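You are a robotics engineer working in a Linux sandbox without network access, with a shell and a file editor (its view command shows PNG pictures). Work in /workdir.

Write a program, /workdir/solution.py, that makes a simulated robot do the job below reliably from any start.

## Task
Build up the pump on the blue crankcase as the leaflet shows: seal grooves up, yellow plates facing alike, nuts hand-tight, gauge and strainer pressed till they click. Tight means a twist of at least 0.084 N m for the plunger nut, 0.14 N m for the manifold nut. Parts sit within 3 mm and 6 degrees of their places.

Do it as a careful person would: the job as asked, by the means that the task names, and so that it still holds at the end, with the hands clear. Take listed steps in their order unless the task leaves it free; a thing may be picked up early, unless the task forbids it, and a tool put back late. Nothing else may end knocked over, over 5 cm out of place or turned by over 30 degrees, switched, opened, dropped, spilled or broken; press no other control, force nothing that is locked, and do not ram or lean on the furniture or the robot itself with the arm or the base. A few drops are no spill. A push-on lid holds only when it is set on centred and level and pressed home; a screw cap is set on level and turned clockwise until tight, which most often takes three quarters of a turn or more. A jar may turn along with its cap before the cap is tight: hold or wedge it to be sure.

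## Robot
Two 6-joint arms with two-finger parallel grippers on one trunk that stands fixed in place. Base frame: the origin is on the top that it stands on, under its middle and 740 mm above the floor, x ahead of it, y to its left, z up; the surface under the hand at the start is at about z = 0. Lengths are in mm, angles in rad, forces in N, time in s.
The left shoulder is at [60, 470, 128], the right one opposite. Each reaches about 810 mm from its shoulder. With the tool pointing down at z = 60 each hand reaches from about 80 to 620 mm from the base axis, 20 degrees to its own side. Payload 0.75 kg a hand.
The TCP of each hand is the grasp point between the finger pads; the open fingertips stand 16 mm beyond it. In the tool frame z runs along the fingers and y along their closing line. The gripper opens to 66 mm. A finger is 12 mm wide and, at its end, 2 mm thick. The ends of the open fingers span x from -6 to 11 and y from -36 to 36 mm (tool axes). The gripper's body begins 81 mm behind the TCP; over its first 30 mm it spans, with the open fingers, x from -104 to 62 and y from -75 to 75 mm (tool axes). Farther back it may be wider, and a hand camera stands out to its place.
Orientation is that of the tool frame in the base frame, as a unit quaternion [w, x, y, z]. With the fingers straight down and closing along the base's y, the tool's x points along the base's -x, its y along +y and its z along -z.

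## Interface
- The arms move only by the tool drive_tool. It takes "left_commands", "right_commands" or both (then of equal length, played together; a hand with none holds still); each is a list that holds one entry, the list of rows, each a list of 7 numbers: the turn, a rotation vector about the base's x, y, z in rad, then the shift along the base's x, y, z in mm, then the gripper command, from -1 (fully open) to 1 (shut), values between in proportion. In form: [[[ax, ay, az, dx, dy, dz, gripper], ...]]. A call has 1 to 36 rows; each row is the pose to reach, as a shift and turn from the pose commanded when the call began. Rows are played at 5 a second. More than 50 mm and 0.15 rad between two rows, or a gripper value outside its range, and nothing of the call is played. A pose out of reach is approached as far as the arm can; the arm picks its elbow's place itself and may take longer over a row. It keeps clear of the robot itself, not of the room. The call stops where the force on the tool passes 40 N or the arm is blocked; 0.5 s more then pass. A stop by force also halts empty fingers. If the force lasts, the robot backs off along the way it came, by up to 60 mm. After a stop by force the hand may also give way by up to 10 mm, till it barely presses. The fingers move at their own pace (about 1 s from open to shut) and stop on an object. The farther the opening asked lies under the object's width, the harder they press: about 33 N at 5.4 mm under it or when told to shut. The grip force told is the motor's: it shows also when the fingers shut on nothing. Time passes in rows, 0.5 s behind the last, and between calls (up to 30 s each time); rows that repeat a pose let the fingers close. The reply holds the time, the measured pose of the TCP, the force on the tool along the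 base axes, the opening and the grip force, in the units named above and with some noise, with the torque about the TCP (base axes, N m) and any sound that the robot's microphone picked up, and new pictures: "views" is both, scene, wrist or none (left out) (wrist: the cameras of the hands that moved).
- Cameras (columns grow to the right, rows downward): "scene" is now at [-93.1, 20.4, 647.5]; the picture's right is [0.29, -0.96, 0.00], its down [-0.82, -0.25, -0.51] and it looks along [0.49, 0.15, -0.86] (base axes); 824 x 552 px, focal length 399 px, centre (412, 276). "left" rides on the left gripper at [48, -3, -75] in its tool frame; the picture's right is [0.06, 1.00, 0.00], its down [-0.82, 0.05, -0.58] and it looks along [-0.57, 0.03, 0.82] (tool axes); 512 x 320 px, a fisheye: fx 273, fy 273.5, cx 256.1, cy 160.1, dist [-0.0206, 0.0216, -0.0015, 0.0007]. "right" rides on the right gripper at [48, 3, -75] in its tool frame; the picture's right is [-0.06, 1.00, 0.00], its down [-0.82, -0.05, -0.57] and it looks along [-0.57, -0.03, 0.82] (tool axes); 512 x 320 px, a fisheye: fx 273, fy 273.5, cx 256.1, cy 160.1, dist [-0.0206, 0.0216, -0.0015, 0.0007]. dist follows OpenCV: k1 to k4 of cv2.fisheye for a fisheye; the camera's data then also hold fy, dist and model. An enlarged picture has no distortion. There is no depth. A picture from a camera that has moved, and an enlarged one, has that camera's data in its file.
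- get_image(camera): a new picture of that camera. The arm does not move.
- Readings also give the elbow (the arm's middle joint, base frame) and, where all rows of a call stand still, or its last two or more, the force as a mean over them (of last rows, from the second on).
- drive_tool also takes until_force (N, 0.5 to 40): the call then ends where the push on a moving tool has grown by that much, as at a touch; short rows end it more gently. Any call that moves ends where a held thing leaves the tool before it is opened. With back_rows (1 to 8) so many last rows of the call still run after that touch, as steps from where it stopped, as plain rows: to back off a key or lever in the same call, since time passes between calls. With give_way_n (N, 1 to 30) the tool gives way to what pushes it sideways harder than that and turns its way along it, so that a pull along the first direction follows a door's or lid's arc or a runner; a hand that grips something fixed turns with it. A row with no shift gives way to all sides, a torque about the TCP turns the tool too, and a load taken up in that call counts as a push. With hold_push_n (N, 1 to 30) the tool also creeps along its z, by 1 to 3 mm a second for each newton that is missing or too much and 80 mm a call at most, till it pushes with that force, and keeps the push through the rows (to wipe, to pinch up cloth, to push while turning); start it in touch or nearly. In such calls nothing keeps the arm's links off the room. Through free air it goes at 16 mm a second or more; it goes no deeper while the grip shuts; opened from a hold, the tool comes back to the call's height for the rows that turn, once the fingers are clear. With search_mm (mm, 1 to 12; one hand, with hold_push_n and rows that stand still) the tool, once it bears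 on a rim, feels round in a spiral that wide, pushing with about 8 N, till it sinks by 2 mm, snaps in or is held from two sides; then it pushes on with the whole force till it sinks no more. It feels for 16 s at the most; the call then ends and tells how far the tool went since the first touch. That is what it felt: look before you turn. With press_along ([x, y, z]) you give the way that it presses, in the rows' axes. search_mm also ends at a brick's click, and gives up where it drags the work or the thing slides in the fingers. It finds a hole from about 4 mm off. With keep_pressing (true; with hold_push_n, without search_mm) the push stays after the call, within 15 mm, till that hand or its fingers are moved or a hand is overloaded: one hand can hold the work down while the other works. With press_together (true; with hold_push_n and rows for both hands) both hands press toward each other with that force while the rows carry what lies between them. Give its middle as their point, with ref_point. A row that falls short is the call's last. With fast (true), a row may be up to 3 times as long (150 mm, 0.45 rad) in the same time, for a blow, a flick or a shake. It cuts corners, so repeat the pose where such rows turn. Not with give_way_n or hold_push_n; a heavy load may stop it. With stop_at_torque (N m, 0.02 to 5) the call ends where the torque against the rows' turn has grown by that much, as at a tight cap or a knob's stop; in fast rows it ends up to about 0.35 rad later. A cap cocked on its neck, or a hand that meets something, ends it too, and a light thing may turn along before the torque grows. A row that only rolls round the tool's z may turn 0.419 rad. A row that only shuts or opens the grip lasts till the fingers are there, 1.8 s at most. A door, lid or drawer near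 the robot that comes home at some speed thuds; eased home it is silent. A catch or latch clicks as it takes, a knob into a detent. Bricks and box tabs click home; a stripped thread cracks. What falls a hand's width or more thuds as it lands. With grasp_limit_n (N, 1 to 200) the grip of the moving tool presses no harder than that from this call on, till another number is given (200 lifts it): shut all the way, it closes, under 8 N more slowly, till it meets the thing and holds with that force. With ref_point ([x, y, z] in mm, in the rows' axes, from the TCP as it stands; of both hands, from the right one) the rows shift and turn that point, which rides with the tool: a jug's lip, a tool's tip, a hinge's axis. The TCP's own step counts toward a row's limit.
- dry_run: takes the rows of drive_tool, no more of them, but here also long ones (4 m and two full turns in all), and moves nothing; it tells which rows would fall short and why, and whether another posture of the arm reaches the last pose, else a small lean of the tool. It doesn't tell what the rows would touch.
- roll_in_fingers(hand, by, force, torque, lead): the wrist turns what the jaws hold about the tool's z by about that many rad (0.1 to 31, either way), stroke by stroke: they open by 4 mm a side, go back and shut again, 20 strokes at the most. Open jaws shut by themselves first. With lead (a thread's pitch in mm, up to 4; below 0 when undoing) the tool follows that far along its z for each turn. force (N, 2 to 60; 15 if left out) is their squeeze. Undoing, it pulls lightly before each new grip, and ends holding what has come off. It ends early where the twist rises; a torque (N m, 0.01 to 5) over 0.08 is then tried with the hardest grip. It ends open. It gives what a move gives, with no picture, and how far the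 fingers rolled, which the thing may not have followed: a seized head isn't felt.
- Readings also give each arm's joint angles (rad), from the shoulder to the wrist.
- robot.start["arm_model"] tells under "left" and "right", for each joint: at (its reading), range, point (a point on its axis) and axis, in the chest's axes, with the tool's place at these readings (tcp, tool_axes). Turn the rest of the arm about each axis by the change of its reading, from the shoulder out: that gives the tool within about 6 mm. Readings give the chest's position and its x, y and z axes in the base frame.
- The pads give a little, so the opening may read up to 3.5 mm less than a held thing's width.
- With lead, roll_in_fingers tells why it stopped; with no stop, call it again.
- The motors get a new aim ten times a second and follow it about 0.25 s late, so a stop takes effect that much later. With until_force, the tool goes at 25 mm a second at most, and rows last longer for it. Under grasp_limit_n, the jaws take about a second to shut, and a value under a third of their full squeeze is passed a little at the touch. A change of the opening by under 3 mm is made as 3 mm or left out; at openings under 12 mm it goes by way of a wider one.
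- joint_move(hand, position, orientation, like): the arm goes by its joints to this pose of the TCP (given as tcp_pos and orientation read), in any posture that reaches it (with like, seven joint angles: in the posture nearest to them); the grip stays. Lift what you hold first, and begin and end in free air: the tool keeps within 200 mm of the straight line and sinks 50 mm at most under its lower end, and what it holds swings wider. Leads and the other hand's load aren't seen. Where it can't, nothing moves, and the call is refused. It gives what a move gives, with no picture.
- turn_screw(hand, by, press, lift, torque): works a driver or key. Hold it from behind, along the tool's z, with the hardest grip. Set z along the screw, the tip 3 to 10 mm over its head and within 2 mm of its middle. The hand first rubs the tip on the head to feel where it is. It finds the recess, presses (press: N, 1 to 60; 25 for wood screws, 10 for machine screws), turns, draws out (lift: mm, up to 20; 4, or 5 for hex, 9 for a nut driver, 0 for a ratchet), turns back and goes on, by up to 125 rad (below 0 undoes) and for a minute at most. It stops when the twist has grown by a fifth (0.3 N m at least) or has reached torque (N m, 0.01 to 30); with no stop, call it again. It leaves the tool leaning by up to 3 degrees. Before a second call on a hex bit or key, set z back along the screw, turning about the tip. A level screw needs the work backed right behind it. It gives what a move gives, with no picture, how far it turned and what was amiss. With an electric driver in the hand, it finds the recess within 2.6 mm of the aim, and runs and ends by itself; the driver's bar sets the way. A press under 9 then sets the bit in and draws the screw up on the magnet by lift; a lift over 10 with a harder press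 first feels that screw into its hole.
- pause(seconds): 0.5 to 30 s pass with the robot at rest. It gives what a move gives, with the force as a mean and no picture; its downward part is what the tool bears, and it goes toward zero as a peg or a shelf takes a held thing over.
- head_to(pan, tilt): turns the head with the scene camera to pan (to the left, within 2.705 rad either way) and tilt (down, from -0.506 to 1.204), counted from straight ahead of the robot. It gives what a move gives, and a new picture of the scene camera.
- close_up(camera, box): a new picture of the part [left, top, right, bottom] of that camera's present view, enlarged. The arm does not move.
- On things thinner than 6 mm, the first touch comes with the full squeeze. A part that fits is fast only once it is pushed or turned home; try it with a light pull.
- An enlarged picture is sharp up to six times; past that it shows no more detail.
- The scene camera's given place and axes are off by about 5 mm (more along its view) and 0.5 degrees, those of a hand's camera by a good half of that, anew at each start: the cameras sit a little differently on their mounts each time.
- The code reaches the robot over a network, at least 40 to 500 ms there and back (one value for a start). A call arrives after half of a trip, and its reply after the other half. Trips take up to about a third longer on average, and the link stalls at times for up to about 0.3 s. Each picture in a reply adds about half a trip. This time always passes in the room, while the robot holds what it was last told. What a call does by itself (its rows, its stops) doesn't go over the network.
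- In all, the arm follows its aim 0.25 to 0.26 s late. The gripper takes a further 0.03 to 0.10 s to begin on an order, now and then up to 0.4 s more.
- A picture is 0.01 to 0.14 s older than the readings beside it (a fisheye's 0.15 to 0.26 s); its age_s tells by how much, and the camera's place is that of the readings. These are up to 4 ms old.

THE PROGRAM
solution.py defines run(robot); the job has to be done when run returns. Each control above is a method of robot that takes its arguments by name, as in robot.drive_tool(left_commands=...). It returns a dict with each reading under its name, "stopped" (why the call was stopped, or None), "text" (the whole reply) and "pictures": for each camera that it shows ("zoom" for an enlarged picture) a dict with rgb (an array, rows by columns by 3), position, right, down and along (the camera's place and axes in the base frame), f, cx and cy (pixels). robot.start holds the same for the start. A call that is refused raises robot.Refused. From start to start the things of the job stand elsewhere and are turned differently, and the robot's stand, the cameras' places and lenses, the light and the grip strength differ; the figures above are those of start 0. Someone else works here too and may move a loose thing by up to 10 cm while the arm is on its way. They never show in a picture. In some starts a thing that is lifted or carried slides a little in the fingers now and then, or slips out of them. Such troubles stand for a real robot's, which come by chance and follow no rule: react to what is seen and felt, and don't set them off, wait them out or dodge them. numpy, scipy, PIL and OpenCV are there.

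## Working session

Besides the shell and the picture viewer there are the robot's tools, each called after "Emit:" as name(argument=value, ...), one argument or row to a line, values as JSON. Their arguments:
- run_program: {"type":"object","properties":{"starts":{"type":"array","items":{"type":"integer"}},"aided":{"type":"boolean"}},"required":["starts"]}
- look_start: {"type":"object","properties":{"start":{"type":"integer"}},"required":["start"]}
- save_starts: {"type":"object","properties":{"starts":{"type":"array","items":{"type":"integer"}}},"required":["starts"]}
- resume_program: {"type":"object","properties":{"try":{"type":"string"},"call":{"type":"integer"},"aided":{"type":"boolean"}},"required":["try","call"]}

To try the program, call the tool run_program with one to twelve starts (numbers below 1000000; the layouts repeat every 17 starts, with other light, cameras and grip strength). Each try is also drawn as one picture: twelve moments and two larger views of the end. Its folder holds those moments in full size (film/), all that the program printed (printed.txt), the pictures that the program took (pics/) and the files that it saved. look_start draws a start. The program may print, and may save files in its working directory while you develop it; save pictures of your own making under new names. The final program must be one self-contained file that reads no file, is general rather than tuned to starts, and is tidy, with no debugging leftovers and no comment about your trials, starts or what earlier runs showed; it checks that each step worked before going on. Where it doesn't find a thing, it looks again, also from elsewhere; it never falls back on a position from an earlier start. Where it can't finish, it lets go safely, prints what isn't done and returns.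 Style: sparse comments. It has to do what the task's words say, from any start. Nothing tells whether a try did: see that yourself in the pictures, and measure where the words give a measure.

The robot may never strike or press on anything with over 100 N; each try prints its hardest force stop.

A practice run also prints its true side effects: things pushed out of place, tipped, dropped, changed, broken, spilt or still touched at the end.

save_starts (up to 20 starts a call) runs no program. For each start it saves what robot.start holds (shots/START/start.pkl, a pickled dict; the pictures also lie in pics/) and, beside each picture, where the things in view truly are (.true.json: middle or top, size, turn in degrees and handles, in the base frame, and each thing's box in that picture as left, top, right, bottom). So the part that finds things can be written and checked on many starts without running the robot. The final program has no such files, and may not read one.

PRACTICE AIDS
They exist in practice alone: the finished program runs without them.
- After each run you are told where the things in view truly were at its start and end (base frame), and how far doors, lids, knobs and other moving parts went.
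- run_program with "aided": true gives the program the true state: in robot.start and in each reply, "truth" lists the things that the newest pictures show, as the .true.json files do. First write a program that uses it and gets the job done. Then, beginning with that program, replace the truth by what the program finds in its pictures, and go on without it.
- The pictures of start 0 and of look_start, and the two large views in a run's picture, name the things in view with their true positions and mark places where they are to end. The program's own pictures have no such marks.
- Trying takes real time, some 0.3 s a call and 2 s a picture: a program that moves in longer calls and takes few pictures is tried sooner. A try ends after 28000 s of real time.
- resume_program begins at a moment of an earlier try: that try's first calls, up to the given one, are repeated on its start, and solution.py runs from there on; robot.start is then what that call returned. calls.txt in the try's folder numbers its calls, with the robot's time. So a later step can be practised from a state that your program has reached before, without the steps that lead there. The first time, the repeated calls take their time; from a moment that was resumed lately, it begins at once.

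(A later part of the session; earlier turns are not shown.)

```bash
cd /workdir; cat dev/p3_arm.py dev/p5_job.py
```

```text
# ---------------------------------------------------------------- arms

UPPER_ARM, ELBOW_OFFSET, FOREARM, HAND = 305.85, 0.19596, 300.0, 199.8
JOINT_LOW = vec(-3.0, -1.75, 0.42, -2.6, 0.25, -2.93)
JOINT_HIGH = vec(3.0, 1.17, 3.0, 2.6, 2.12, 2.93)
JOINT_STIFFNESS = vec(50, 135, 170, 65, 80, 17) * 1000   # N mm / rad
JOINT_STICTION = vec(5.5, 9.5, 6, 1.9, 2.3, 5) / 1000    # how far a joint trails its aim
JOINT_JITTER = vec(2.2, 2.5, 2.5, 1.2, 1.5, 2) / 1000    # the scatter that moving a joint adds
TIP = 16.0
WIDEST = 66.0
SHORT, SLIPPED = "out of reach", "left the tool"
# One finger's cross-sections from tip to root: z, x from, x to, y from, y to (y outward from its pad).
FINGER = ((16.2, -1.5, 8.5, 0, 2.5), (-17, -13.5, 15.5, 3, 17), (-31, -18, 19, 4, 22), (-48, -25, 29, 6, 27), (-67, -25, 29, 6, 27))


def grip_for(width):
    return np.clip(1 - 2 * width / WIDEST, -1, 1)


def finger_corners(width, side, sections):
    return np.array([(x, side * (width / 2 + y), z) for z, x0, x1, y0, y1 in sections for x in (x0, x1) for y in (y0, y1)])


def box_points(low, high, gap=6):
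    axes = [np.linspace(a, b, int(np.ceil((b - a) / gap)) + 1) for a, b in zip(low, high)]
    grid = np.stack(np.meshgrid(*axes), -1).reshape(-1, 3)
    return grid[((grid == low) | (grid == high)).any(1)]


def finger_points(width, gap=4):
    points = []
    for z in np.arange(TIP, -67, -gap):
        x0, x1, y0, y1 = (np.interp(-z, [-s[0] for s in FINGER], [s[k] for s in FINGER]) for k in (1, 2, 3, 4))
        points += [(x, side * (width / 2 + y), z) for side in (-1, 1) for x in np.linspace(x0, x1, 5) for y in (y0, y1)]
    return np.array(points)


# The rail, the body, the camera, the bracket opposite it, and the wrist.
HAND_POINTS = np.vstack([
    box_points((-16, -75, -95), (21, 75, -67)), box_points((-32, -40, -110), (32, 40, -67), 9),
    box_points((30, -12, -100), (63, 12, -70)), box_points((-104, -26, -135), (-32, 26, -83), 9),
    box_points((-40, -40, -230), (40, 40, -110), 20)])
# What the robot keeps away from the foot of its arm.
HAND_BODY = np.vstack([box_points((-30, -75, -95), (30, 75, -67), 30), box_points((-10, -30, -60), (10, 30, TIP), 40)])


def finger_edges(width):
    shape = Shape()
    for side in (-1, 1):
        def at(x, y, z):
            return x, side * (width / 2 + y), z
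        shape.line(at(8.7, 2.93, 14.57), at(12.46, 11.01, -4), 1.0)
        shape.line(at(7.8, -0.08, 16.18), at(-0.6, -0.1, 16.18), 0.7)
        shape.line(at(-1.6, -0.05, 15.4), at(-8.63, 1.92, -4), 1.0)
    return shape


class Arm:
    """One arm: its kinematics, their calibration by the hand camera, and moves that allow for stiction."""

    def __init__(self, link, name):
        self.link, self.name = link, name
        self.sign = -1 if name == "left" else 1
        self.shoulder = vec(60, -470 * self.sign, 128)
        s = -self.sign
        axes = np.array([[0.0594 * s, 0.9982, 0.0009 * s], [-0.8168, 0.0491 * s, -0.5748], [-0.5738, 0.0334 * s, 0.8183]])
        self.mount = picture_pose(dict(position=(47.55, -2.82 * s, -74.97), right=axes[0], down=axes[1], along=axes[2]))
        self.lens = link.robot.start["pictures"][name]
        # Joint zeros, joint flex, camera mount (shift, turn), shoulder place.
        self.errors = np.zeros(19)
        self.doubt = np.diag(np.r_[[0.025] * 6, [0.003] * 2, [0.006] * 2, [2.5] * 3, [0.005] * 3, 6, 6, 3] ** 2)
        self.grip = -1.0
        self.read()
        self.aim = self.q.copy()

    # Kinematics as the readings have them.

    def forward(self, q):
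        swing = rot_z(self.sign * q[0])
        forearm = swing @ rot_y(q[1] + q[2])
        R = forearm @ rot_z(self.sign * q[3]) @ rot_y(q[4]) @ rot_z(self.sign * q[5])
        wrist = self.shoulder + swing @ rot_y(q[1] + ELBOW_OFFSET)[:, 2] * UPPER_ARM + forearm[:, 2] * FOREARM
        return frame(wrist + R[:, 2] * HAND, R)

    def inverse(self, T):
        """Joint angles for a pose; out of reach, those of the stretched arm."""
        w = T[:3, 3] - T[:3, 2] * HAND - self.shoulder
        bend = np.arccos(np.clip((w @ w - UPPER_ARM ** 2 - FOREARM ** 2) / (2 * UPPER_ARM * FOREARM), -1, 1))
        lean = np.arctan2(np.hypot(w[0], w[1]), w[2])
        lean -= np.arctan2(FOREARM * np.sin(bend), UPPER_ARM + FOREARM * np.cos(bend))
        swing = np.arctan2(w[1], w[0])
        M = (rot_z(swing) @ rot_y(lean + bend)).T @ T[:3, :3]
        return vec(self.sign * swing, lean - ELBOW_OFFSET, bend + ELBOW_OFFSET, self.sign * np.arctan2(M[1, 2], M[0, 2]),
                   np.arccos(np.clip(M[2, 2], -1, 1)), self.sign * np.arctan2(M[2, 1], -M[2, 0]))

    def jacobian(self, q):
        T = self.forward(q)
        moved = [self.forward(q + 1e-5 * e) for e in np.eye(6)]
        return np.array([np.r_[M[:3, 3] - T[:3, 3], turn_of(M[:3, :3] @ T[:3, :3].T)] for M in moved]).T / 1e-5

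    # Kinematics with the errors found so far.

    def slip(self, q, errors):
        forearm = rot_y(q[1] + q[2])
        wrist = forearm @ rot_z(self.sign * q[3])
        moment = np.cross((wrist @ rot_y(q[4]))[:, 2], -0.9 * UP)
        elbow = moment[1] + 4.7 * np.sin(q[1] + q[2])
        load = vec(elbow + 8.2 * np.sin(q[1] + ELBOW_OFFSET), elbow, self.sign * moment @ forearm[:, 2], moment @ wrist[:, 1])
        return errors[:6] + np.r_[0, errors[6:10] * load, 0]

    def tool(self, q=None, errors=None):
        q, errors = self.q if q is None else q, self.errors if errors is None else errors
        return shifted(self.forward(q + self.slip(q, errors)), errors[16:])

    def camera(self, q=None, errors=None):
        errors = self.errors if errors is None else errors
        return self.tool(q, errors) @ shifted(self.mount, errors[10:13]) @ frame(R=turn(errors[13:16]))

    def joints(self, T):
        q = self.inverse(shifted(T, -self.errors[16:]))
        return q - self.slip(q - self.slip(q, self.errors), self.errors)

    def margin(self, T):
        """How far the pose is from the arm's limits, in rad; 100 mm from its own foot count as one."""
        q = self.joints(T)
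        body = carry(self.forward(q), HAND_BODY)
        from_foot = np.maximum(np.linalg.norm(body[:, :2] - self.shoulder[:2], axis=1) - 108, body[:, 2] - 170)
        return min((q - JOINT_LOW).min(), (JOINT_HIGH - q).min(), from_foot.min() / 100)

    def reaches(self, T, spare=0.0):
        return self.margin(T) > spare

    def learn(self, predict, seen, information, floor):
        """Kalman update from a thing's pose in the camera; predict gives that pose for a set of errors."""
        noise = np.linalg.inv(information + 1e-4 * np.eye(6)) + np.diag(np.array(floor, float) ** 2)
        errors = self.errors
        for _ in range(2):
            miss = nudge_of(inv(seen) @ predict(errors))
            H = np.array([nudge_of(inv(seen) @ predict(errors + 1e-5 * e)) - miss for e in np.eye(19)]).T / 1e-5
            gain = self.doubt @ H.T @ np.linalg.inv(H @ self.doubt @ H.T + noise)
            errors = self.errors + gain @ (H @ (errors - self.errors) - miss)
        self.errors, self.doubt = errors, self.doubt - gain @ H @ self.doubt

    # Readings.

    def reading(self, what):
        return self.link.reply[f"{self.name}_{what}"]

    def read(self):
        """Joint angles, refined by the finer reading of the tool's pose."""
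        q = np.delete(np.array(self.reading("joint angles"), float), 2)
        w, x, y, z = self.reading("orientation")
        T, weight = self.forward(q), vec(10, 10, 10, 1000, 1000, 1000)
        miss = np.r_[self.reading("tcp_pos") - T[:3, 3], turn_of(Rotation.from_quat([x, y, z, w]).as_matrix() @ T[:3, :3].T)]
        A = np.vstack([self.jacobian(q) * weight[:, None], 1000 * np.eye(6)])
        self.q = q + np.linalg.lstsq(A, np.r_[miss * weight, np.zeros(6)], rcond=None)[0]
        self.width = float(self.reading("gripper_width"))

    def look(self, point, radius):
        """An enlarged hand picture that holds the ball of this radius round the point, at up to 5 pixels to the mm."""
        x, y, z = carry(inv(self.camera()), point)
        off_axis = np.arctan2(np.hypot(x, y), z)
        u, v = vec(self.lens["cx"], self.lens["cy"]) + self.lens["f"] * off_axis * unit(vec(x, y))
        rows, columns = self.lens["rgb"].shape[:2]
        half = np.clip(self.lens["f"] * np.arctan2(radius, norm((x, y, z))) + max(0, -v), 42, 215)
        u, v = np.clip(u, half, columns - half), np.clip(v, 4, rows - 4)
        box = [int(u - half), int(v - 4), int(u + half), int(v + 4)]
        picture = self.link.ask("close_up", camera=self.name, box=box)["pictures"]["zoom"]
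        q = self.inverse(picture_pose(picture) @ inv(self.mount))
        view = View(picture, self.camera(q), min(1, 5 * norm((x, y, z)) / picture["f"]))
        view.q, view.tool = q, self.tool(q)
        return view

    def learn_mount(self, view):
        """Learns where the camera sits from the empty fingers in its picture."""
        fit = view.locate(finger_edges(self.width), view.tool, 8, (3, 3, 3, 0.004, 0.004, 0.004))
        if fit.share > 0.7:
            self.learn(lambda errors: inv(self.camera(view.q, errors)) @ self.tool(view.q, errors),
                       inv(view.pose) @ fit.pose, fit.information, (0.3, 0.3, 0.3, 0.01, 0.01, 0.01))

    def mask_fingers(self, view, width=None):
        for side in (-1, 1):
            for k in range(3):
                corners = finger_corners(self.width if width is None else width, side, FINGER[k:k + 2])
                view.cover(carry(view.tool, corners), margin=int(3 + view.f / 150))

    # Motion.

    def play(self, aims, grips=None, **options):
        """Plays joint aims as rows of drive_tool. Returns why it was stopped, if it was."""
        grips, ended = [self.grip] * len(aims) if grips is None else grips, None
        while aims:
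            start, rows = self.forward(self.aim), []
            for aim, grip in zip(aims[:36], grips):
                T = self.forward(aim)
                w = turn_of(T[:3, :3] @ start[:3, :3].T)
                rows.append([*map(float, w), *map(float, T[:3, 3] - start[:3, 3]), float(grip)])
                if norm(w) > 2.8:
                    break
            self.link.call("drive_tool", **{f"{self.name}_commands": [rows]}, views="none", **options)
            self.aim, self.grip = aims[len(rows) - 1], grips[len(rows) - 1]
            aims, grips = aims[len(rows):], grips[len(rows):]
            if self.link.reply.get("stopped"):
                self.aim = self.q.copy()
                return self.link.reply["stopped"]
            if SHORT in self.link.reply.get("text", ""):
                self.aim, ended = self.q.copy(), SHORT
                bridge = self.spaced(aims[:1])[:-1]
                aims, grips = bridge + aims, [self.grip] * len(bridge) + grips
        return ended

    def bearing(self, point):
        return float(np.arctan2(point[1] - self.shoulder[1], point[0] - self.shoulder[0]))

    def leant(self, T, spare=0.05):
        """The pose, with the hand leant toward the shoulder as far as it takes to reach it; else None."""
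        axis = rot_z(self.bearing(T[:3, 3]))[:, 1]
        for lean in np.arange(0, 1.2, 0.06):
            for sign in (-1, 1):
                pose = frame(T[:3, 3], turn(sign * lean * axis) @ T[:3, :3])
                if self.reaches(pose, spare):
                    return pose
        return None

    def path(self, start, goal, pace):
        """Joint angles along an arc round the shoulder; the wrist rolls the way its joint allows."""
        first, last = self.joints(start), self.joints(goal)
        ways = [self.bearing(T[:3, 3]) for T in (start, goal)]
        a, b = (frame(R=rot_z(-way)) @ shifted(T, -self.shoulder) for way, T in zip(ways, (start, goal)))
        swing = turn_of(turn_onto(a[:3, 2], b[:3, 2]))
        count = max(norm(goal[:3, 3] - start[:3, 3]) / pace, np.abs(last - first).max() / 0.1, 1)
        count = int(np.ceil(1.3 * count + 1 if pace > 10 else count))
        shares = np.arange(1, count + 1) / count
        path = []
        for t in shares - (pace > 10) * 0.6 * np.sin(2 * np.pi * shares) / (2 * np.pi):
            T = frame(a[:3, 3] + t * (b[:3, 3] - a[:3, 3]), turn(t * swing) @ a[:3, :3])
            T = frame(self.shoulder, rot_z(ways[0] + t * (ways[1] - ways[0]))) @ T
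            leant = self.leant(T, 0.0) if self.joints(T)[2] < JOINT_LOW[2] else None
            q = self.joints(T if leant is None else leant)
            path.append(np.r_[q[:5], first[5] + t * (last[5] - first[5])])
        return path

    def spaced(self, aims):
        """Adds rows in between wherever two aims lie too far apart for one row."""
        out, last = [], self.aim
        for aim in aims:
            for count in itertools.count(int(np.abs(aim - last).max() / 0.2) + 1):
                rows = np.linspace(last, aim, count + 1)
                steps = [nudge_of(inv(self.forward(a)) @ self.forward(b)) for a, b in zip(rows, rows[1:])]
                if all(norm(step[:3]) < 46 and norm(step[3:]) < 0.138 for step in steps):
                    break
            out, last = out + list(rows[1:]), aim
        return out

    def move(self, *goals, pace=32.0, rest=0, free=True):
        """Moves through poses. With free, nothing should be touched."""
        path, start = [], self.tool()
        for goal in goals:
            path += self.path(start, goal, pace)
            start = goal
        self.follow(path, rest, free)

    def follow(self, path, rest, free, width=None):
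        """Leads each joint along the path by as much as it lags. With width, the fingers first open to that."""
        aims, way, before, last = [], np.zeros(6), self.q.copy(), self.q.copy()
        for q, ahead in zip(path, path[2:] + path[-1:] * 2):
            moving = np.abs(ahead - last) > 0.0015
            way, last = np.where(moving, np.sign(ahead - last), way), np.where(moving, q, last)
            aims.append(q + way * JOINT_STICTION)
        aims = [self.aim] * (width is not None) + self.spaced(aims) + aims[-1:] * rest
        stopped = self.play(aims, None if width is None else [grip_for(width)] * len(aims))
        if stopped and stopped != SHORT and free:
            raise Trouble(f"the {self.name} arm was {stopped}")
        if stopped and free and norm(self.miss(self.tool(path[-1]), 0 * UP)[:3]) > 20:
            raise Trouble(f"the {self.name} arm falls short")
        if free and not stopped:
            self.learn_lag(before, way, np.abs(path[-1] - before) > 0.03)

    def learn_lag(self, before, way, slid=False):
        """Puts each joint's aim where its lag shows it to be: the true aim can't be read."""
        slid = slid | ((self.q - before) * way > 0.0012)
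        error = self.q + way * JOINT_STICTION - self.aim
        trailing = self.aim + np.where(np.abs(error) > 0.006, 0.85, 0.4) * error
        stuck = np.clip(self.aim, self.q - 0.75 * JOINT_STICTION, self.q + 0.75 * JOINT_STICTION)
        self.aim = np.where(slid, trailing, stuck)

    def miss(self, goal, point):
< truncated lines 290-316 >
... height, in tilt and in yaw."""
        leeway = np.repeat(leeway, (2, 1, 2, 1))
        for k in range(tries + 1):
            miss = self.miss(goal, point) / leeway
            if max(norm(miss[:2]), abs(miss[2]), norm(miss[3:5]), abs(miss[5])) < 1 + 0.12 * max(0, k - 2):
                say("    settled", k, miss * leeway * (1, 1, 1, 1e3, 1e3, 1e3))  #DBG
                return True
            if k == tries or self.inch(goal, point, leeway):
                say("    NOT settled", k, miss * leeway * (1, 1, 1, 1e3, 1e3, 1e3))  #DBG
                return False

    def lower(self, goal, point, leeway):
        """Inches down, pushing with a few newtons at most. Returns the height left to go."""
        leeway, stalled = np.repeat(leeway, (2, 1, 2, 1)), 0
        left = -self.miss(goal, point)[2]
        while left > 0.8 and stalled < 3:
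            step = min(left, 3) + 2.5 * stalled
            if self.inch(shifted(goal, (left - step) * UP), point, leeway, free=False):
                stalled = 3
            before, left = left, -self.miss(goal, point)[2]
            stalled = stalled + 1 if before - left < 0.5 else 0
            say("    lower", self.miss(goal, point)[:3], self.reading("wrist_force"))  #DBG
        return left

    def strain(self, force, point):
        """How far the aims must lead the joints for a point of the tool to push down with this force."""
        torque = self.lever(point)[2] * -force
        return torque / JOINT_STIFFNESS + np.clip(torque / JOINT_STIFFNESS, -0.5 * JOINT_STICTION, 0.5 * JOINT_STICTION)

    def press(self, force, point):
        """Pushes down with about this force, then rests."""
        lead = self.strain(force, point)
        count = int(force / 2.5) + 1
        self.play([self.q + lead * k / count for k in range(1, count + 1)] + [self.q + lead] * 3)
        say("    press", force, self.reading("wrist_force"), self.tool()[:3, 3], self.link.clicks)  #DBG
        self.play(self.spaced([self.q.copy()]))

    def jaws(self, width, rows=1, **options):
        """Works the fingers, with the arm at rest where it is."""
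        aims = self.spaced([self.q.copy()]) + [self.q.copy()] * rows
        self.play(aims, [self.grip] * (len(aims) - rows) + [grip_for(width)] * rows, **options)


class Link:
    """The robot, its latest readings, the clicks that it has heard, and its two arms."""

    def __init__(self, robot):
        self.robot, self.reply, self.clicks = robot, robot.start, 0
        self.arms = [Arm(self, "left"), Arm(self, "right")]

    def ask(self, control, **arguments):
        try:
            reply = getattr(self.robot, control)(**arguments)
        except self.robot.Refused as refusal:
            raise Trouble(f"{control} was refused: {refusal}") from refusal
        self.clicks += any(sound in reply.get("text", "") for sound in ("click", "snap"))
        return reply

    def call(self, control, **arguments):
        self.reply = self.ask(control, **arguments)
        for arm in self.arms:
            arm.read()


# ---------------------------------------------------------------- getting about

# Tool yaw from the arm's bearing, pitch and roll of the views that calibrate an arm.
CALIBRATION_VIEWS = ((0, 0.1, 0), (1.5, 0, 0), (2.6, -0.2, 0), (0.7, 0.3, 0.3), (-0.7, 0.3, -0.3), (-1.5, 0, 0),
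                     (0, -0.25, 0), (0, 0.5, 0))
FREE_SIGHT = unit(vec(-0.25, 0, 1))   # in the tool's axes, the middle of what the fingers leave of the picture


class Workshop:
    """Moves the arms about the bench, clear of what stands on it."""

    def __init__(self, robot):
        self.link = Link(robot)
        self.arms = self.link.arms
        self.bench = Bench(self.link)
        self.strangers = None
        self.parts, self.filled, self.empty = [], [], list(SEATS)
        self.missed = []   # parts that a close look did not bear out
        self.calibrated, self.parked = set(), set()

    def pump_shape(self):
        shape = crankcase_shape()
        for seat in self.filled:
            shape.join(seat.kind.shape, (0, seat.y, seat.z), edges=seat.kind is MANIFOLD)
        return shape

    def things(self, without=None):
        origin = np.mean([arm.errors[16:] * (1, 1, 0) for arm in self.arms], axis=0)
        without = without and (without.instead or without)
        loose = [(part.kind.shape, part.pose) for part in self.parts if part is not without]
        return [(robot_shape(), frame(origin)), (self.pump_shape(), self.bench.pump)] + loose

    def relief(self, without=None):
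        return self.strangers.plus(self.things(without))

    def remap(self):
        for arm in self.arms:
            self.park(arm)
        self.strangers = self.bench.map_strangers(self.things())
        keep("wide", self.bench.wide, pump=self.bench.pump, heights=np.uint8(self.strangers.heights)[::1], parts=[(p.kind.name, p.pose, p.merit) for p in self.parts], errors=[a.errors for a in self.arms], filled=[SEATS.index(s) for s in self.filled])  #DBG

    def spare(self, arm, relief, poses, width, load, least):
        """The clearance to spare on the way through these poses, or any value under least. Its ends need less."""
        spare = np.inf
        for q in [arm.joints(poses[0])] + [q for leg in zip(poses, poses[1:]) for q in arm.path(*leg, 20)]:
            T = arm.tool(q)
            from_end = min(norm(T[:2, 3] - end[:2, 3]) for end in (poses[0], poses[-1]))
            reachable = np.all(q > JOINT_LOW - 0.02) and np.all(q < JOINT_HIGH + 0.02)
            room = relief.room(arm, T, width, min(14, 3 + from_end / 2), load) if reachable else -100
            spare = min(spare, room - min(15, 2 + from_end / 4))
            if spare < least:
                break
        return spare

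    def route(self, arm, goal, width, load):
        """Up, across and down, at the least height that clears everything; if need be, with the arm drawn in."""
        relief, start = self.relief(), arm.tool()
        best, most = None, -13
        for draw, height in itertools.product((0, 70, 150), np.r_[np.arange(max(start[2, 3], goal[2, 3]), 320, 20), 320]):
            ends = [frame((T[0, 3], T[1, 3], height), T[:3, :3]) for T in (start, goal)]
            drawn = [shifted(T, -draw * rot_z(arm.bearing(T[:3, 3]))[:, 0]) for T in ends if draw]
            poses = [arm.leant(T, 0.0) for T in (ends[0], *drawn, ends[1])]
            spare = -np.inf if any(T is None for T in poses) else self.spare(arm, relief, poses, width, load, most)
            if spare > most:
                best, most = poses, spare
            if spare >= 0:
                break
        if most < 0 or draw: say("  tight route", most, draw)  #DBG
        if best is None:
            raise Trouble("there is no clear way for the arm")
        return [T for T in best if min(norm(T[:3, 3] - end[:3, 3]) for end in (start, goal)) > 1] + [goal]

    def travel(self, arm, goal, width=None, load=None):
        for other in self.arms:
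            if other is not arm:
                self.park(other)
        self.parked.discard(arm)
        arm.move(*self.route(arm, goal, max(arm.width, width or 0), load), rest=2)
        if width is not None and abs(arm.width - width) > 2.5:
            arm.jaws(width)

    def park(self, arm):
        if arm not in self.parked:
            goal = frame(arm.shoulder + (200, 0, 172), facing(0))
            arm.move(*(self.route(arm, goal, arm.width, None) if self.strangers else [goal]))
            self.parked.add(arm)

    def calibrate(self, arm):
        middle = carry(self.bench.pump, (0, 0, DECK))
        way, good = arm.bearing(middle), 0
        for yaw, pitch, roll in CALIBRATION_VIEWS:
            for lean in np.arange(0, 1.2, 0.1):
                R = turn(-lean * rot_z(way)[:, 1]) @ facing(way + yaw, pitch, roll)
                sight = R @ FREE_SIGHT
                T = frame(middle - 200 * sight - R @ arm.mount[:3, 3], R)
                T = shifted(T, -sight * max(0, (200 if good else 240) - T[2, 3]) / max(0.3, -sight[2]))
                if arm.reaches(T, 0.06):
                    self.travel(arm, T, WIDEST)
                    view = arm.look(middle, 125)
                    arm.learn_mount(view)
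                    good += self.sight_pump(arm, view, 50) is not None
                    break
        say("calibrated", arm.name, good, arm.errors[16:], self.link.reply["time"])  #DBG
        if good < 4:
            raise Trouble(f"the {arm.name} hand's camera did not find the crankcase")
        self.calibrated.add(arm)

    def sight_pump(self, arm, view, radius, learn=True):
        """Finds the pump in a hand's picture, learns from it, and tells where it stands for that arm."""
        view.pose, view.tool = arm.camera(view.q), arm.tool(view.q)
        arm.mask_fingers(view)
        turns = (0, 0.04, -0.04, 0.08, -0.08, 0.12, -0.12)
        fit = view.locate(self.pump_shape(), self.bench.pump, radius, (10, 10, 10, 0.1, 0.1, 0.1), turns, 0.8)
        keep("pump", view, fit=fit.pose, share=fit.share, arm=arm.name, width=arm.width, filled=[SEATS.index(s) for s in self.filled])  #DBG
        if radius < 20: say("  pump", nudge_of(inv(self.bench.pump) @ fit.pose) * (1, 1, 1, 57, 57, 57), fit.share, fit.count)  #DBG
        if fit.share < 0.7 or fit.count < 30:
            return None
        seen = inv(view.pose) @ fit.pose
        if learn:
            arm.learn(lambda errors: inv(arm.camera(view.q, errors)) @ self.bench.pump, seen, fit.information,
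                      (0.3, 0.3, 0.3, 0.003, 0.003, 0.003))
        return arm.camera(view.q) @ seen


# ---------------------------------------------------------------- searching

LIKELY, SURE = 0.5, 0.62   # merits of a find


def crowds(part, other):
    x, y, _ = carry(inv(other.pose), part.middle)
    return (abs(x) < 26 and abs(y) < 92) if other.kind is MANIFOLD else norm((part.middle - other.middle)[:2]) < 19


class Finder(Workshop):
    """Keeps the list of loose parts."""

    def lacking(self, kind, merit=SURE):
        return sum(seat.kind is kind for seat in self.empty) - sum(part.kind is kind and part.merit > merit for part in self.parts)

    def in_area(self, point):
        return -60 < point[0] < 640 and abs(point[1] - self.bench.pump[1, 3]) < 500

    def note(self, view, kinds, tumbled):
        """Adds what the picture shows of these kinds, and keeps the likeliest parts."""
        for corners in solids(self.pump_shape(), self.bench.pump):
            view.cover(corners, 1)
        tints, found = view.tints(), self.parts
        for kind in kinds:
            usual = int(kind is not STRAINER)
            for posture in (usual, 1 - usual)[:1 + (tumbled and kind is not MANIFOLD)]:
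                for part in spot_parts(view, kind, tints, posture, self.in_area):
                    misses = sum(other.kind is kind and crowds(part, other) for other in self.missed)
                    part.merit -= 0.08 * (posture != usual) + 0.08 * misses
                    found.append(part)
        self.parts = []
        for part in sorted(found, key=lambda part: (part.kind is not MANIFOLD, -part.merit)):
            if part.merit > LIKELY and self.lacking(part.kind, 0) > 0 and not any(crowds(part, other) for other in self.parts):
                self.parts.append(part)
        keep("note", view, parts=[(p.kind.name, p.pose, p.merit) for p in self.parts])  #DBG

    def scan(self, kinds, near, tumbled=False):
        """Looks the table over with the head's camera, till no part of these kinds lacks."""
        tiles = [vec(x, self.bench.pump[1, 3] + y, 0) for x in (90, 270, 480) for y in (-310, 0, 310)]
        for tile in sorted(tiles, key=lambda tile: norm(tile - near)):
            kinds = [kind for kind in kinds if self.lacking(kind) > 0]
            if kinds:
                self.note(self.bench.zoom(tile, 1.9), kinds, tumbled)

    def hiding_places(self):
        """Spots behind the tall things, as the head sees them."""
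        tall = [part.middle for part in self.parts if part.kind.height > 40]
        places = [spot + 45 * unit((spot - self.bench.wide.eye) * (1, 1, 0)) for spot in tall]
        return [place * (1, 1, 0) for place in [self.bench.pump[:3, 3] + (95, y, 0) for y in (60, -60)] + places]

    def peek(self, places, kinds, tumbled=False):
        """Looks at these places from above with a hand's camera, till no part of these kinds lacks."""
        leans = sorted(itertools.product(np.arange(0, 0.9, 0.1), np.arange(-0.6, 0.7, 0.2)),
                       key=lambda lean: lean[0] + 2 * abs(lean[1]))
        for place in places:
            kinds = [kind for kind in kinds if self.lacking(kind) > 0]
            if not kinds:
                return
            arm, relief = min(self.arms, key=lambda arm: norm(arm.shoulder - place)), self.relief()
            for (side, ahead), yaw in itertools.product(leans, (0, 1.5, -1.5)):
                sight = rot_x(side * arm.sign) @ rot_y(-ahead) @ -UP
                R = turn_onto(-UP, sight) @ facing(arm.bearing(place) + yaw, 0.25)
                T = frame(place - 290 * sight - R @ arm.mount[:3, 3], R)
                if arm.reaches(T, 0.05) and relief.room(arm, T, WIDEST, 15) > 12:
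                    self.travel(arm, T, WIDEST)
                    view = arm.look(place, 115)
                    arm.mask_fingers(view)
                    self.note(view, kinds, tumbled)
                    break

    def survey(self):
        """Finds the crankcase, learns how the arms truly stand, and finds the parts."""
        if self.bench.pump is None:
            for arm in self.arms:
                self.park(arm)
            self.bench.find_crankcase()
        self.scan(KINDS, self.bench.pump[:3, 3])
        self.remap()
        for arm in self.arms:
            if arm not in self.calibrated:
                self.calibrate(arm)
        self.peek(self.hiding_places(), KINDS)
        self.remap()
        say("SURVEY", self.bench.pump[:3, 3], yaw_of(self.bench.pump), [(p.kind.name, *p.middle[:2].round().tolist(), round(p.merit, 2)) for p in self.parts], "lacking", [(k.name, self.lacking(k, 0)) for k in KINDS if self.lacking(k, 0)], self.link.reply["time"])  #DBG

    def search(self, kind, near):
        """Looks everywhere for the parts of this kind that lack, however they lie."""
        for arm in self.arms:
            self.park(arm)
        self.scan([kind], near, True)
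        places = sorted(self.hiding_places() + [near], key=lambda place: norm(place - near))
        self.peek(places, [kind], True)
        if self.lacking(kind, 0) > 0:
            grid = [vec(x, self.bench.pump[1, 3] + y, 0) for x in (110, 290, 470) for y in range(-360, 361, 180)]
            self.peek(sorted(grid, key=lambda place: norm(place - near)), [kind], True)
        self.remap()
        say("SEARCH", near, [(p.kind.name, *p.middle[:2].round().tolist(), p.posture, round(p.merit, 2)) for p in self.parts if p.kind is kind], "lacking", self.lacking(kind, 0), self.link.reply["time"])  #DBG
```

```bash
cd /workdir; sed -n 285,320p dev/p3_arm.py; cat dev/p6_handle.py
```

```text
        trailing = self.aim + np.where(np.abs(error) > 0.006, 0.85, 0.4) * error
        stuck = np.clip(self.aim, self.q - 0.75 * JOINT_STICTION, self.q + 0.75 * JOINT_STICTION)
        self.aim = np.where(slid, trailing, stuck)

    def miss(self, goal, point):
        """The shift of a point of the tool, and the turn, that are left to the goal."""
        T = self.tool()
        return np.r_[carry(goal, point) - carry(T, point), turn_of(goal[:3, :3] @ T[:3, :3].T)]

    def lever(self, point):
        J = self.jacobian(self.q)
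        J[:3] += np.cross(J[3:].T, self.tool()[:3, :3] @ point).T
        return J

    def inch(self, goal, point, leeway, free=True):
        """A small step toward the goal, by those joints that make it with the least jitter."""
        leeway = leeway * (1, 1, 0.8, 0.6, 0.6, 0.6)
        J, miss = self.lever(point) / leeway[:, None], self.miss(goal, point) / leeway
        best, least = None, np.inf
        for chosen in list(itertools.product((0, 1), repeat=6))[1:]:
            step = np.linalg.lstsq(J * chosen, miss, rcond=None)[0] * chosen
            cost = norm(J @ step - miss) ** 2 + norm(J * chosen * JOINT_JITTER) ** 2
            if cost < least:
                best, least = step, cost
        before, way = self.q.copy(), np.sign(best)
        stopped = self.play(self.spaced([self.q + best + way * JOINT_STICTION]) + [self.q + best + way * JOINT_STICTION])
        if free and not stopped:
            self.learn_lag(before, way)
        return stopped

    def settle(self, goal, point, leeway, tries=8):
        """Inches till a point of the tool is within the leeway: level, in height, in tilt and in yaw."""
        leeway = np.repeat(leeway, (2, 1, 2, 1))
        for k in range(tries + 1):
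            miss = self.miss(goal, point) / leeway
            if max(norm(miss[:2]), abs(miss[2]), norm(miss[3:5]), abs(miss[5])) < 1 + 0.12 * max(0, k - 2):


# ---------------------------------------------------------------- planning a carry

GAP = 5.5          # between each open finger and the part
PAD_MIDDLE = 3.3   # along the tool's x
SPINS = np.arange(24) * np.pi / 12


def lowest_tip(T, width):
    return min(carry(T, finger_corners(width, side, FINGER[:1]))[:, 2].min() for side in (-1, 1))


def top_of(kind, pose):
    return carry(pose, kind.hull)[:, 2].max()


def resting(kind, spot, posture):
    """The poses in which a part can rest on a spot of the table."""
    return spun(frame(spot * (1, 1, 0)), SPINS) if posture else lying_poses(kind, spot, len(SPINS))


class Plan:
    """A carry: the arm, its pose in the part's frame, and the part's poses before and after."""

    def __init__(self, part, arm, grip, lean, source, target, merit):
        self.part, self.kind, self.arm, self.grip, self.lean = part, part.kind, arm, grip, lean
        self.source, self.target, self.merit = source, target, merit
        self.seat = None
        self.held = None   # while the part is held: its pose in the tool's frame
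        self.rest = None   # once the part is on its rod or in its hole: its pose
        self.clicked = False

    @property
    def goal(self):
        return self.target @ inv(self.held)

    @property
    def high(self):
        return self.rest[2, 3] - self.target[2, 3]


class Planner(Finder):
    """Chooses arms, grips and places."""

    boldness = 0.0   # how much of the clearance may be missing

    def rate(self, arm, T, relief, width, rise, floor=0.0):
        """How good a pose is to work at, coming from rise above it. A stretched arm works badly."""
        above = shifted(T, rise * UP)
        margin = arm.margin(T) if T[2, 2] < -0.3 else 0
        margin = min(margin, arm.margin(above) + 0.03) if margin > 0.05 else 0
        if margin < 0.05 or arm.joints(above)[2] < 0.76 - 0.02 * self.boldness:
            return -np.inf
        q, room = arm.joints(T), relief.room(arm, T, width, floor=floor)
        strain = np.maximum(0, vec(1.3 - q[2], abs(q[5]) - 2.2, abs(q[3]) - 1.2, 0.14 - margin)) @ (10, 3, 3, 40)
        return min(room, 6) + 0.2 * np.clip(room, 0, 14) - strain if room > -self.boldness else -np.inf

    def opening(self, kind):
        return min(WIDEST, kind.width + 2 * GAP - min(4, self.boldness))

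    def grips(self, part, leans):
        kind, up = part.kind, part.pose[2, :3]
        for lean in leans:
            for spin in (-np.pi / 2, np.pi / 2) if kind is MANIFOLD else (0,):
                hold = kind.hold if part.posture or kind is STRAINER else kind.height / 2
                grip = frame(hold * UP, facing(spin, lean)) @ frame(-vec(PAD_MIDDLE, 0, TIP - 3))
                if part.posture:
                    grip = shifted(grip, up * max(0, 2.2 - lowest_tip(part.level_pose() @ grip, kind.width)))
                yield grip, lean

    def best_source(self, arm, part, grip, relief, near=None):
        """The best of the poses that the part may be taken to have. A nut turns a little as the fingers close."""
        kind, rated = part.kind, []
        spins = SPINS if part.posture and kind is not MANIFOLD else SPINS[:1]
        for spin, pose in zip(spins, spun(part.level_pose(), spins)):
            askew = abs(wrap(spin, np.pi / 3)) * (kind.flats == 6)
            if askew < 0.3:
                T = pose @ grip
                merit = self.rate(arm, T, relief, self.opening(kind), 45) - 12 * askew
                rated.append((merit - (0 if near is None else 2 * np.abs(arm.joints(T) - near).max()), pose))
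        return max(rated, key=lambda pair: pair[0])

    def plan(self, part, targets, leans, rise, floor=0.0):
        """The best way to take the part to one of these poses, or None."""
        relief, best = self.relief(part), None
        for grip, lean in self.grips(part, leans):
            for arm in self.arms:
                cost = 9 * abs(lean - leans[0]) + 20 * max(0, SURE + 0.1 - part.merit)
                cost += sum(2 + 3 * (other == lean) for by, other in part.failed if by is arm)
                if best and best.merit > 16.5 - cost:
                    continue
                merit, source = self.best_source(arm, part, grip, relief)
                if merit > -np.inf:
                    merits = [self.rate(arm, target @ grip, relief, part.kind.width + 9, rise, floor) for target in targets]
                    merit += max(merits) - cost
                    if merit > (best.merit if best else -np.inf):
                        best = Plan(part, arm, grip, lean, source, targets[np.argmax(merits)], merit)
        return best

    def plan_to_seat(self, part, seat):
        kind = part.kind
        if kind.flats and not part.posture:
            return None
        leans = [lean for lean in (0, 0.2, -0.2, 0.4, -0.4, -0.6, 0.6, -0.8) if abs(lean) <= kind.lean]
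        targets = spun(self.bench.pump @ seat.pose, [0] if kind is MANIFOLD else SPINS)
        plan = self.plan(part, targets, leans if part.posture else (-0.9, -0.75, -1.05, -1.2), seat.way + 12, seat.floor)
        if plan:
            plan.seat = seat
        return plan

    def plan_to_table(self, part, seat):
        """A carry to a free spot from which the part can go on to its seat."""
        kind, relief, tried = part.kind, self.relief(part), []
        posture = int(kind is not STRAINER)
        leans = {(1, 1): (0, 0.2, -0.2, 0.4, -0.4, -0.6, 0.6, 0.8, -0.8),
                 (0, 0): (-1.57, -1.3, -1.0, -1.85)}.get((part.posture, posture), (-0.8, -0.65, -0.95))
        if all(self.best_source(arm, part, grip, relief)[0] == -np.inf for grip, _ in self.grips(part, leans) for arm in self.arms):
            return None
        spots = [vec(x, y, 1) for x in range(120, 461, 15) for y in range(-240, 241, 15)]
        for spot in sorted(spots, key=lambda spot: np.hypot(spot[0] - 165, 0.5 * spot[1])):
            if len(tried) == 14 or any(norm(spot - other) < 40 for other in tried) or relief.clearance(spot[None]) < 30:
                continue
            targets = [pose for pose in resting(kind, spot, posture) if relief.clearance(carry(pose, kind.hull) * (1, 1, 0)) > 20]
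            tried += [spot] * bool(targets)
            if kind is MANIFOLD or not posture:
                targets = [pose for pose in targets[::2] if self.plan_to_seat(Part(kind, pose, instead=part), seat)]
            elif targets and not self.plan_to_seat(Part(kind, targets[0], instead=part), seat):
                continue
            plan = self.plan(part, targets, leans, 45) if targets else None
            if plan:
                return plan
        return None

    def next_carry(self, parts, seats):
        """To a seat if that can be, else to a better spot."""
        best = None
        for seat, part in itertools.product(seats, parts):
            plan = self.plan_to_seat(part, seat)
            if plan and (best is None or plan.merit > best.merit):
                best = plan
            if best and best.merit > 11:
                break
        for part in parts:
            best = best or self.plan_to_table(part, seats[0])
        return best

    def choose(self, kind):
        parts = sorted((part for part in self.parts if part.kind is kind), key=lambda part: len(part.failed))
        for self.boldness in (0, 3, 7, 12):
            best = self.next_carry(parts, [seat for seat in self.empty if seat.kind is kind])
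            if best:
                say("PLAN", kind.name, best.part.middle, "->", best.seat.y if best.seat else best.target[:3, 3], best.arm.name, "lean", best.lean, "merit", best.merit, "bold", self.boldness, "t", self.link.reply["time"], clock())  #DBG
                return best
        raise Trouble(f"no {kind.name} can be gripped" if parts else f"no {kind.name} was found")


# ---------------------------------------------------------------- handling

# Leeways of a pose: level, in height, in tilt and in yaw.
ROUGH, NEAT, EXACT = vec(1.8, 3, 0.035, 0.05), vec(1.2, 0.8, 0.03, 0.04), vec(0.7, 1.5, 0.022, 0.05)


class Handler(Planner):
    """Picks parts up and puts them down."""

    def see(self, arm, part, radius):
        """Measures a part on the table with the hand's camera."""
        kind, up = part.kind, np.abs(part.pose[2, :3])
        view = arm.look(part.middle, radius + 0.7 * kind.size)
        arm.mask_fingers(view)
        turns = {0: (0,), 2: (0, 0.04, -0.04), 6: (0, 0.26, -0.26, 0.52)}[kind.flats] if part.posture else (0, 0.1, -0.1, 0.2, -0.2)
        fit = view.locate(kind.shape, part.level_pose(), radius, np.r_[3 - up, 0.003 + 0.2 * up], turns, 0.8, UP)
        keep("see", view, fit=fit.pose, share=fit.share, kind=kind.name, arm=arm.name, width=arm.width)  #DBG
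        say("  see", kind.name, fit.pose[:3, 3], "moved", fit.pose[:3, 3] - part.pose[:3, 3], fit.share)  #DBG
        if fit.share < 0.33:
            self.parts.remove(part)
            raise Trouble(f"the {kind.name} is not where it was")
        part.pose = fit.pose

    def holds(self, plan):
        return plan.held is not None and plan.arm.grip > 0.99 and -0.45 < plan.arm.width / plan.kind.width - 1 < 0.25

    def check_grip(self, plan):
        if not self.holds(plan):
            raise Trouble(f"the {plan.kind.name} is not in the hand")

    def in_hand(self, plan):
        """Measures how the part sits between the fingers."""
        self.check_grip(plan)
        arm, kind, held = plan.arm, plan.kind, plan.held
        view = arm.look(carry(arm.tool() @ held, UP * kind.height / 2), 8 + 0.6 * kind.size)
        arm.mask_fingers(view)
        shape = kind.shape.squashed(min(1, (arm.width + 0.4) / kind.width)) if kind in (OIL_SEAL, WATER_SEAL) else kind.shape
        across = np.abs(held[1, :3])
        spread = np.r_[2 - 1.5 * across, 0.012 + 0.001 * kind.size * across]
        fit = view.best_fit(shape, [view.tool @ shifted(held, (x, 0, 0)) for x in (0, -1.5, 1.5, -3, 3, -5, 5)], spread)
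        keep("held", view, fit=fit.pose, share=fit.share, kind=kind.name, arm=arm.name, width=arm.width, held=held)  #DBG
        say("  held", (inv(view.tool) @ fit.pose)[:3, 3], "change", nudge_of(inv(view.tool @ held) @ fit.pose) * (1, 1, 1, 57, 57, 57), fit.share, arm.width)  #DBG
        if fit.share > 0.35:
            plan.held = inv(view.tool) @ fit.pose

    def above(self, part, T, gap):
        return shifted(T, UP * (top_of(part.kind, part.pose) + gap - lowest_tip(T, part.kind.width)))

    def pick(self, plan):
        """Takes the part off the table."""
        part, arm, kind = plan.part, plan.arm, plan.kind
        pad = carry(inv(plan.grip), UP * kind.hold)
        self.travel(arm, self.above(part, plan.source @ plan.grip, 25), self.opening(kind))
        for radius in (22, 6):
            self.see(arm, part, radius)
            merit, plan.source = self.best_source(arm, part, plan.grip, self.relief(part), arm.q)
            if merit == -np.inf:
                raise Trouble(f"there is no room to grip the {kind.name}")
            goal = plan.source @ plan.grip
            hover = self.above(part, goal, 7)
            if norm(arm.miss(goal, pad)[3:]) > 0.15:
                self.travel(arm, hover)
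            elif radius > 6:
                arm.move(hover, pace=8, rest=2)
        arm.settle(hover, pad, ROUGH)
        arm.move(shifted(goal, UP), pace=4, rest=1)
        if not arm.settle(goal, pad, NEAT) and norm(arm.miss(goal, pad)[:3]) > 3:
            raise Trouble(f"the fingers do not get round the {kind.name}")
        held = inv(arm.tool()) @ plan.source
        plan.held = shifted(held, (0, -held[1, 3], 0))
        self.parts.remove(part)
        arm.jaws(0, 2 if kind.squeeze > 8 else 4, grasp_limit_n=kind.squeeze)
        say("  shut", arm.width, arm.reading("gripper_force"), arm.miss(goal, pad)[:3], self.link.reply["time"])  #DBG
        self.check_grip(plan)
        arm.move(self.above(part, goal, 15), pace=8)
        self.check_grip(plan)

    def bring(self, plan, by):
        """Carries the held part till it is this far from its target, and measures how it is held."""
        self.travel(plan.arm, shifted(plan.goal, by), load=carry(plan.held, plan.kind.hull))
        self.in_hand(plan)

    def release(self, plan):
        plan.held = None
        plan.arm.jaws(min(WIDEST, plan.kind.width + 9), 2)

    def rise(self, arm, height):
        """Lifts the fingertips straight up to this height, as far as the arm can."""
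        T = arm.tool()
        way = height - lowest_tip(T, arm.width)
        if way > 1:
            arm.move(arm.leant(shifted(T, way * UP), 0.0) if way > 45 else shifted(T, way * UP), pace=8, rest=2, free=False)

    def set_down(self, plan):
        """Puts the held part on the table."""
        part, arm = plan.part, plan.arm
        self.bring(plan, 25 * UP)
        foot = plan.held[:3, 3]
        arm.move(shifted(plan.goal, 5 * UP), pace=5, rest=1)
        arm.settle(shifted(plan.goal, 4 * UP), foot, vec(3, 2, 0.015, 0.05))
        arm.lower(shifted(plan.goal, -3 * UP), foot, ROUGH)
        self.check_grip(plan)
        part.pose = arm.tool() @ plan.held
        say("  down", part.pose[:3, 3], "target", plan.target[:3, 3])  #DBG
        self.parts.append(part)
        self.release(plan)
        self.rise(arm, top_of(plan.kind, part.pose) + 8)
```

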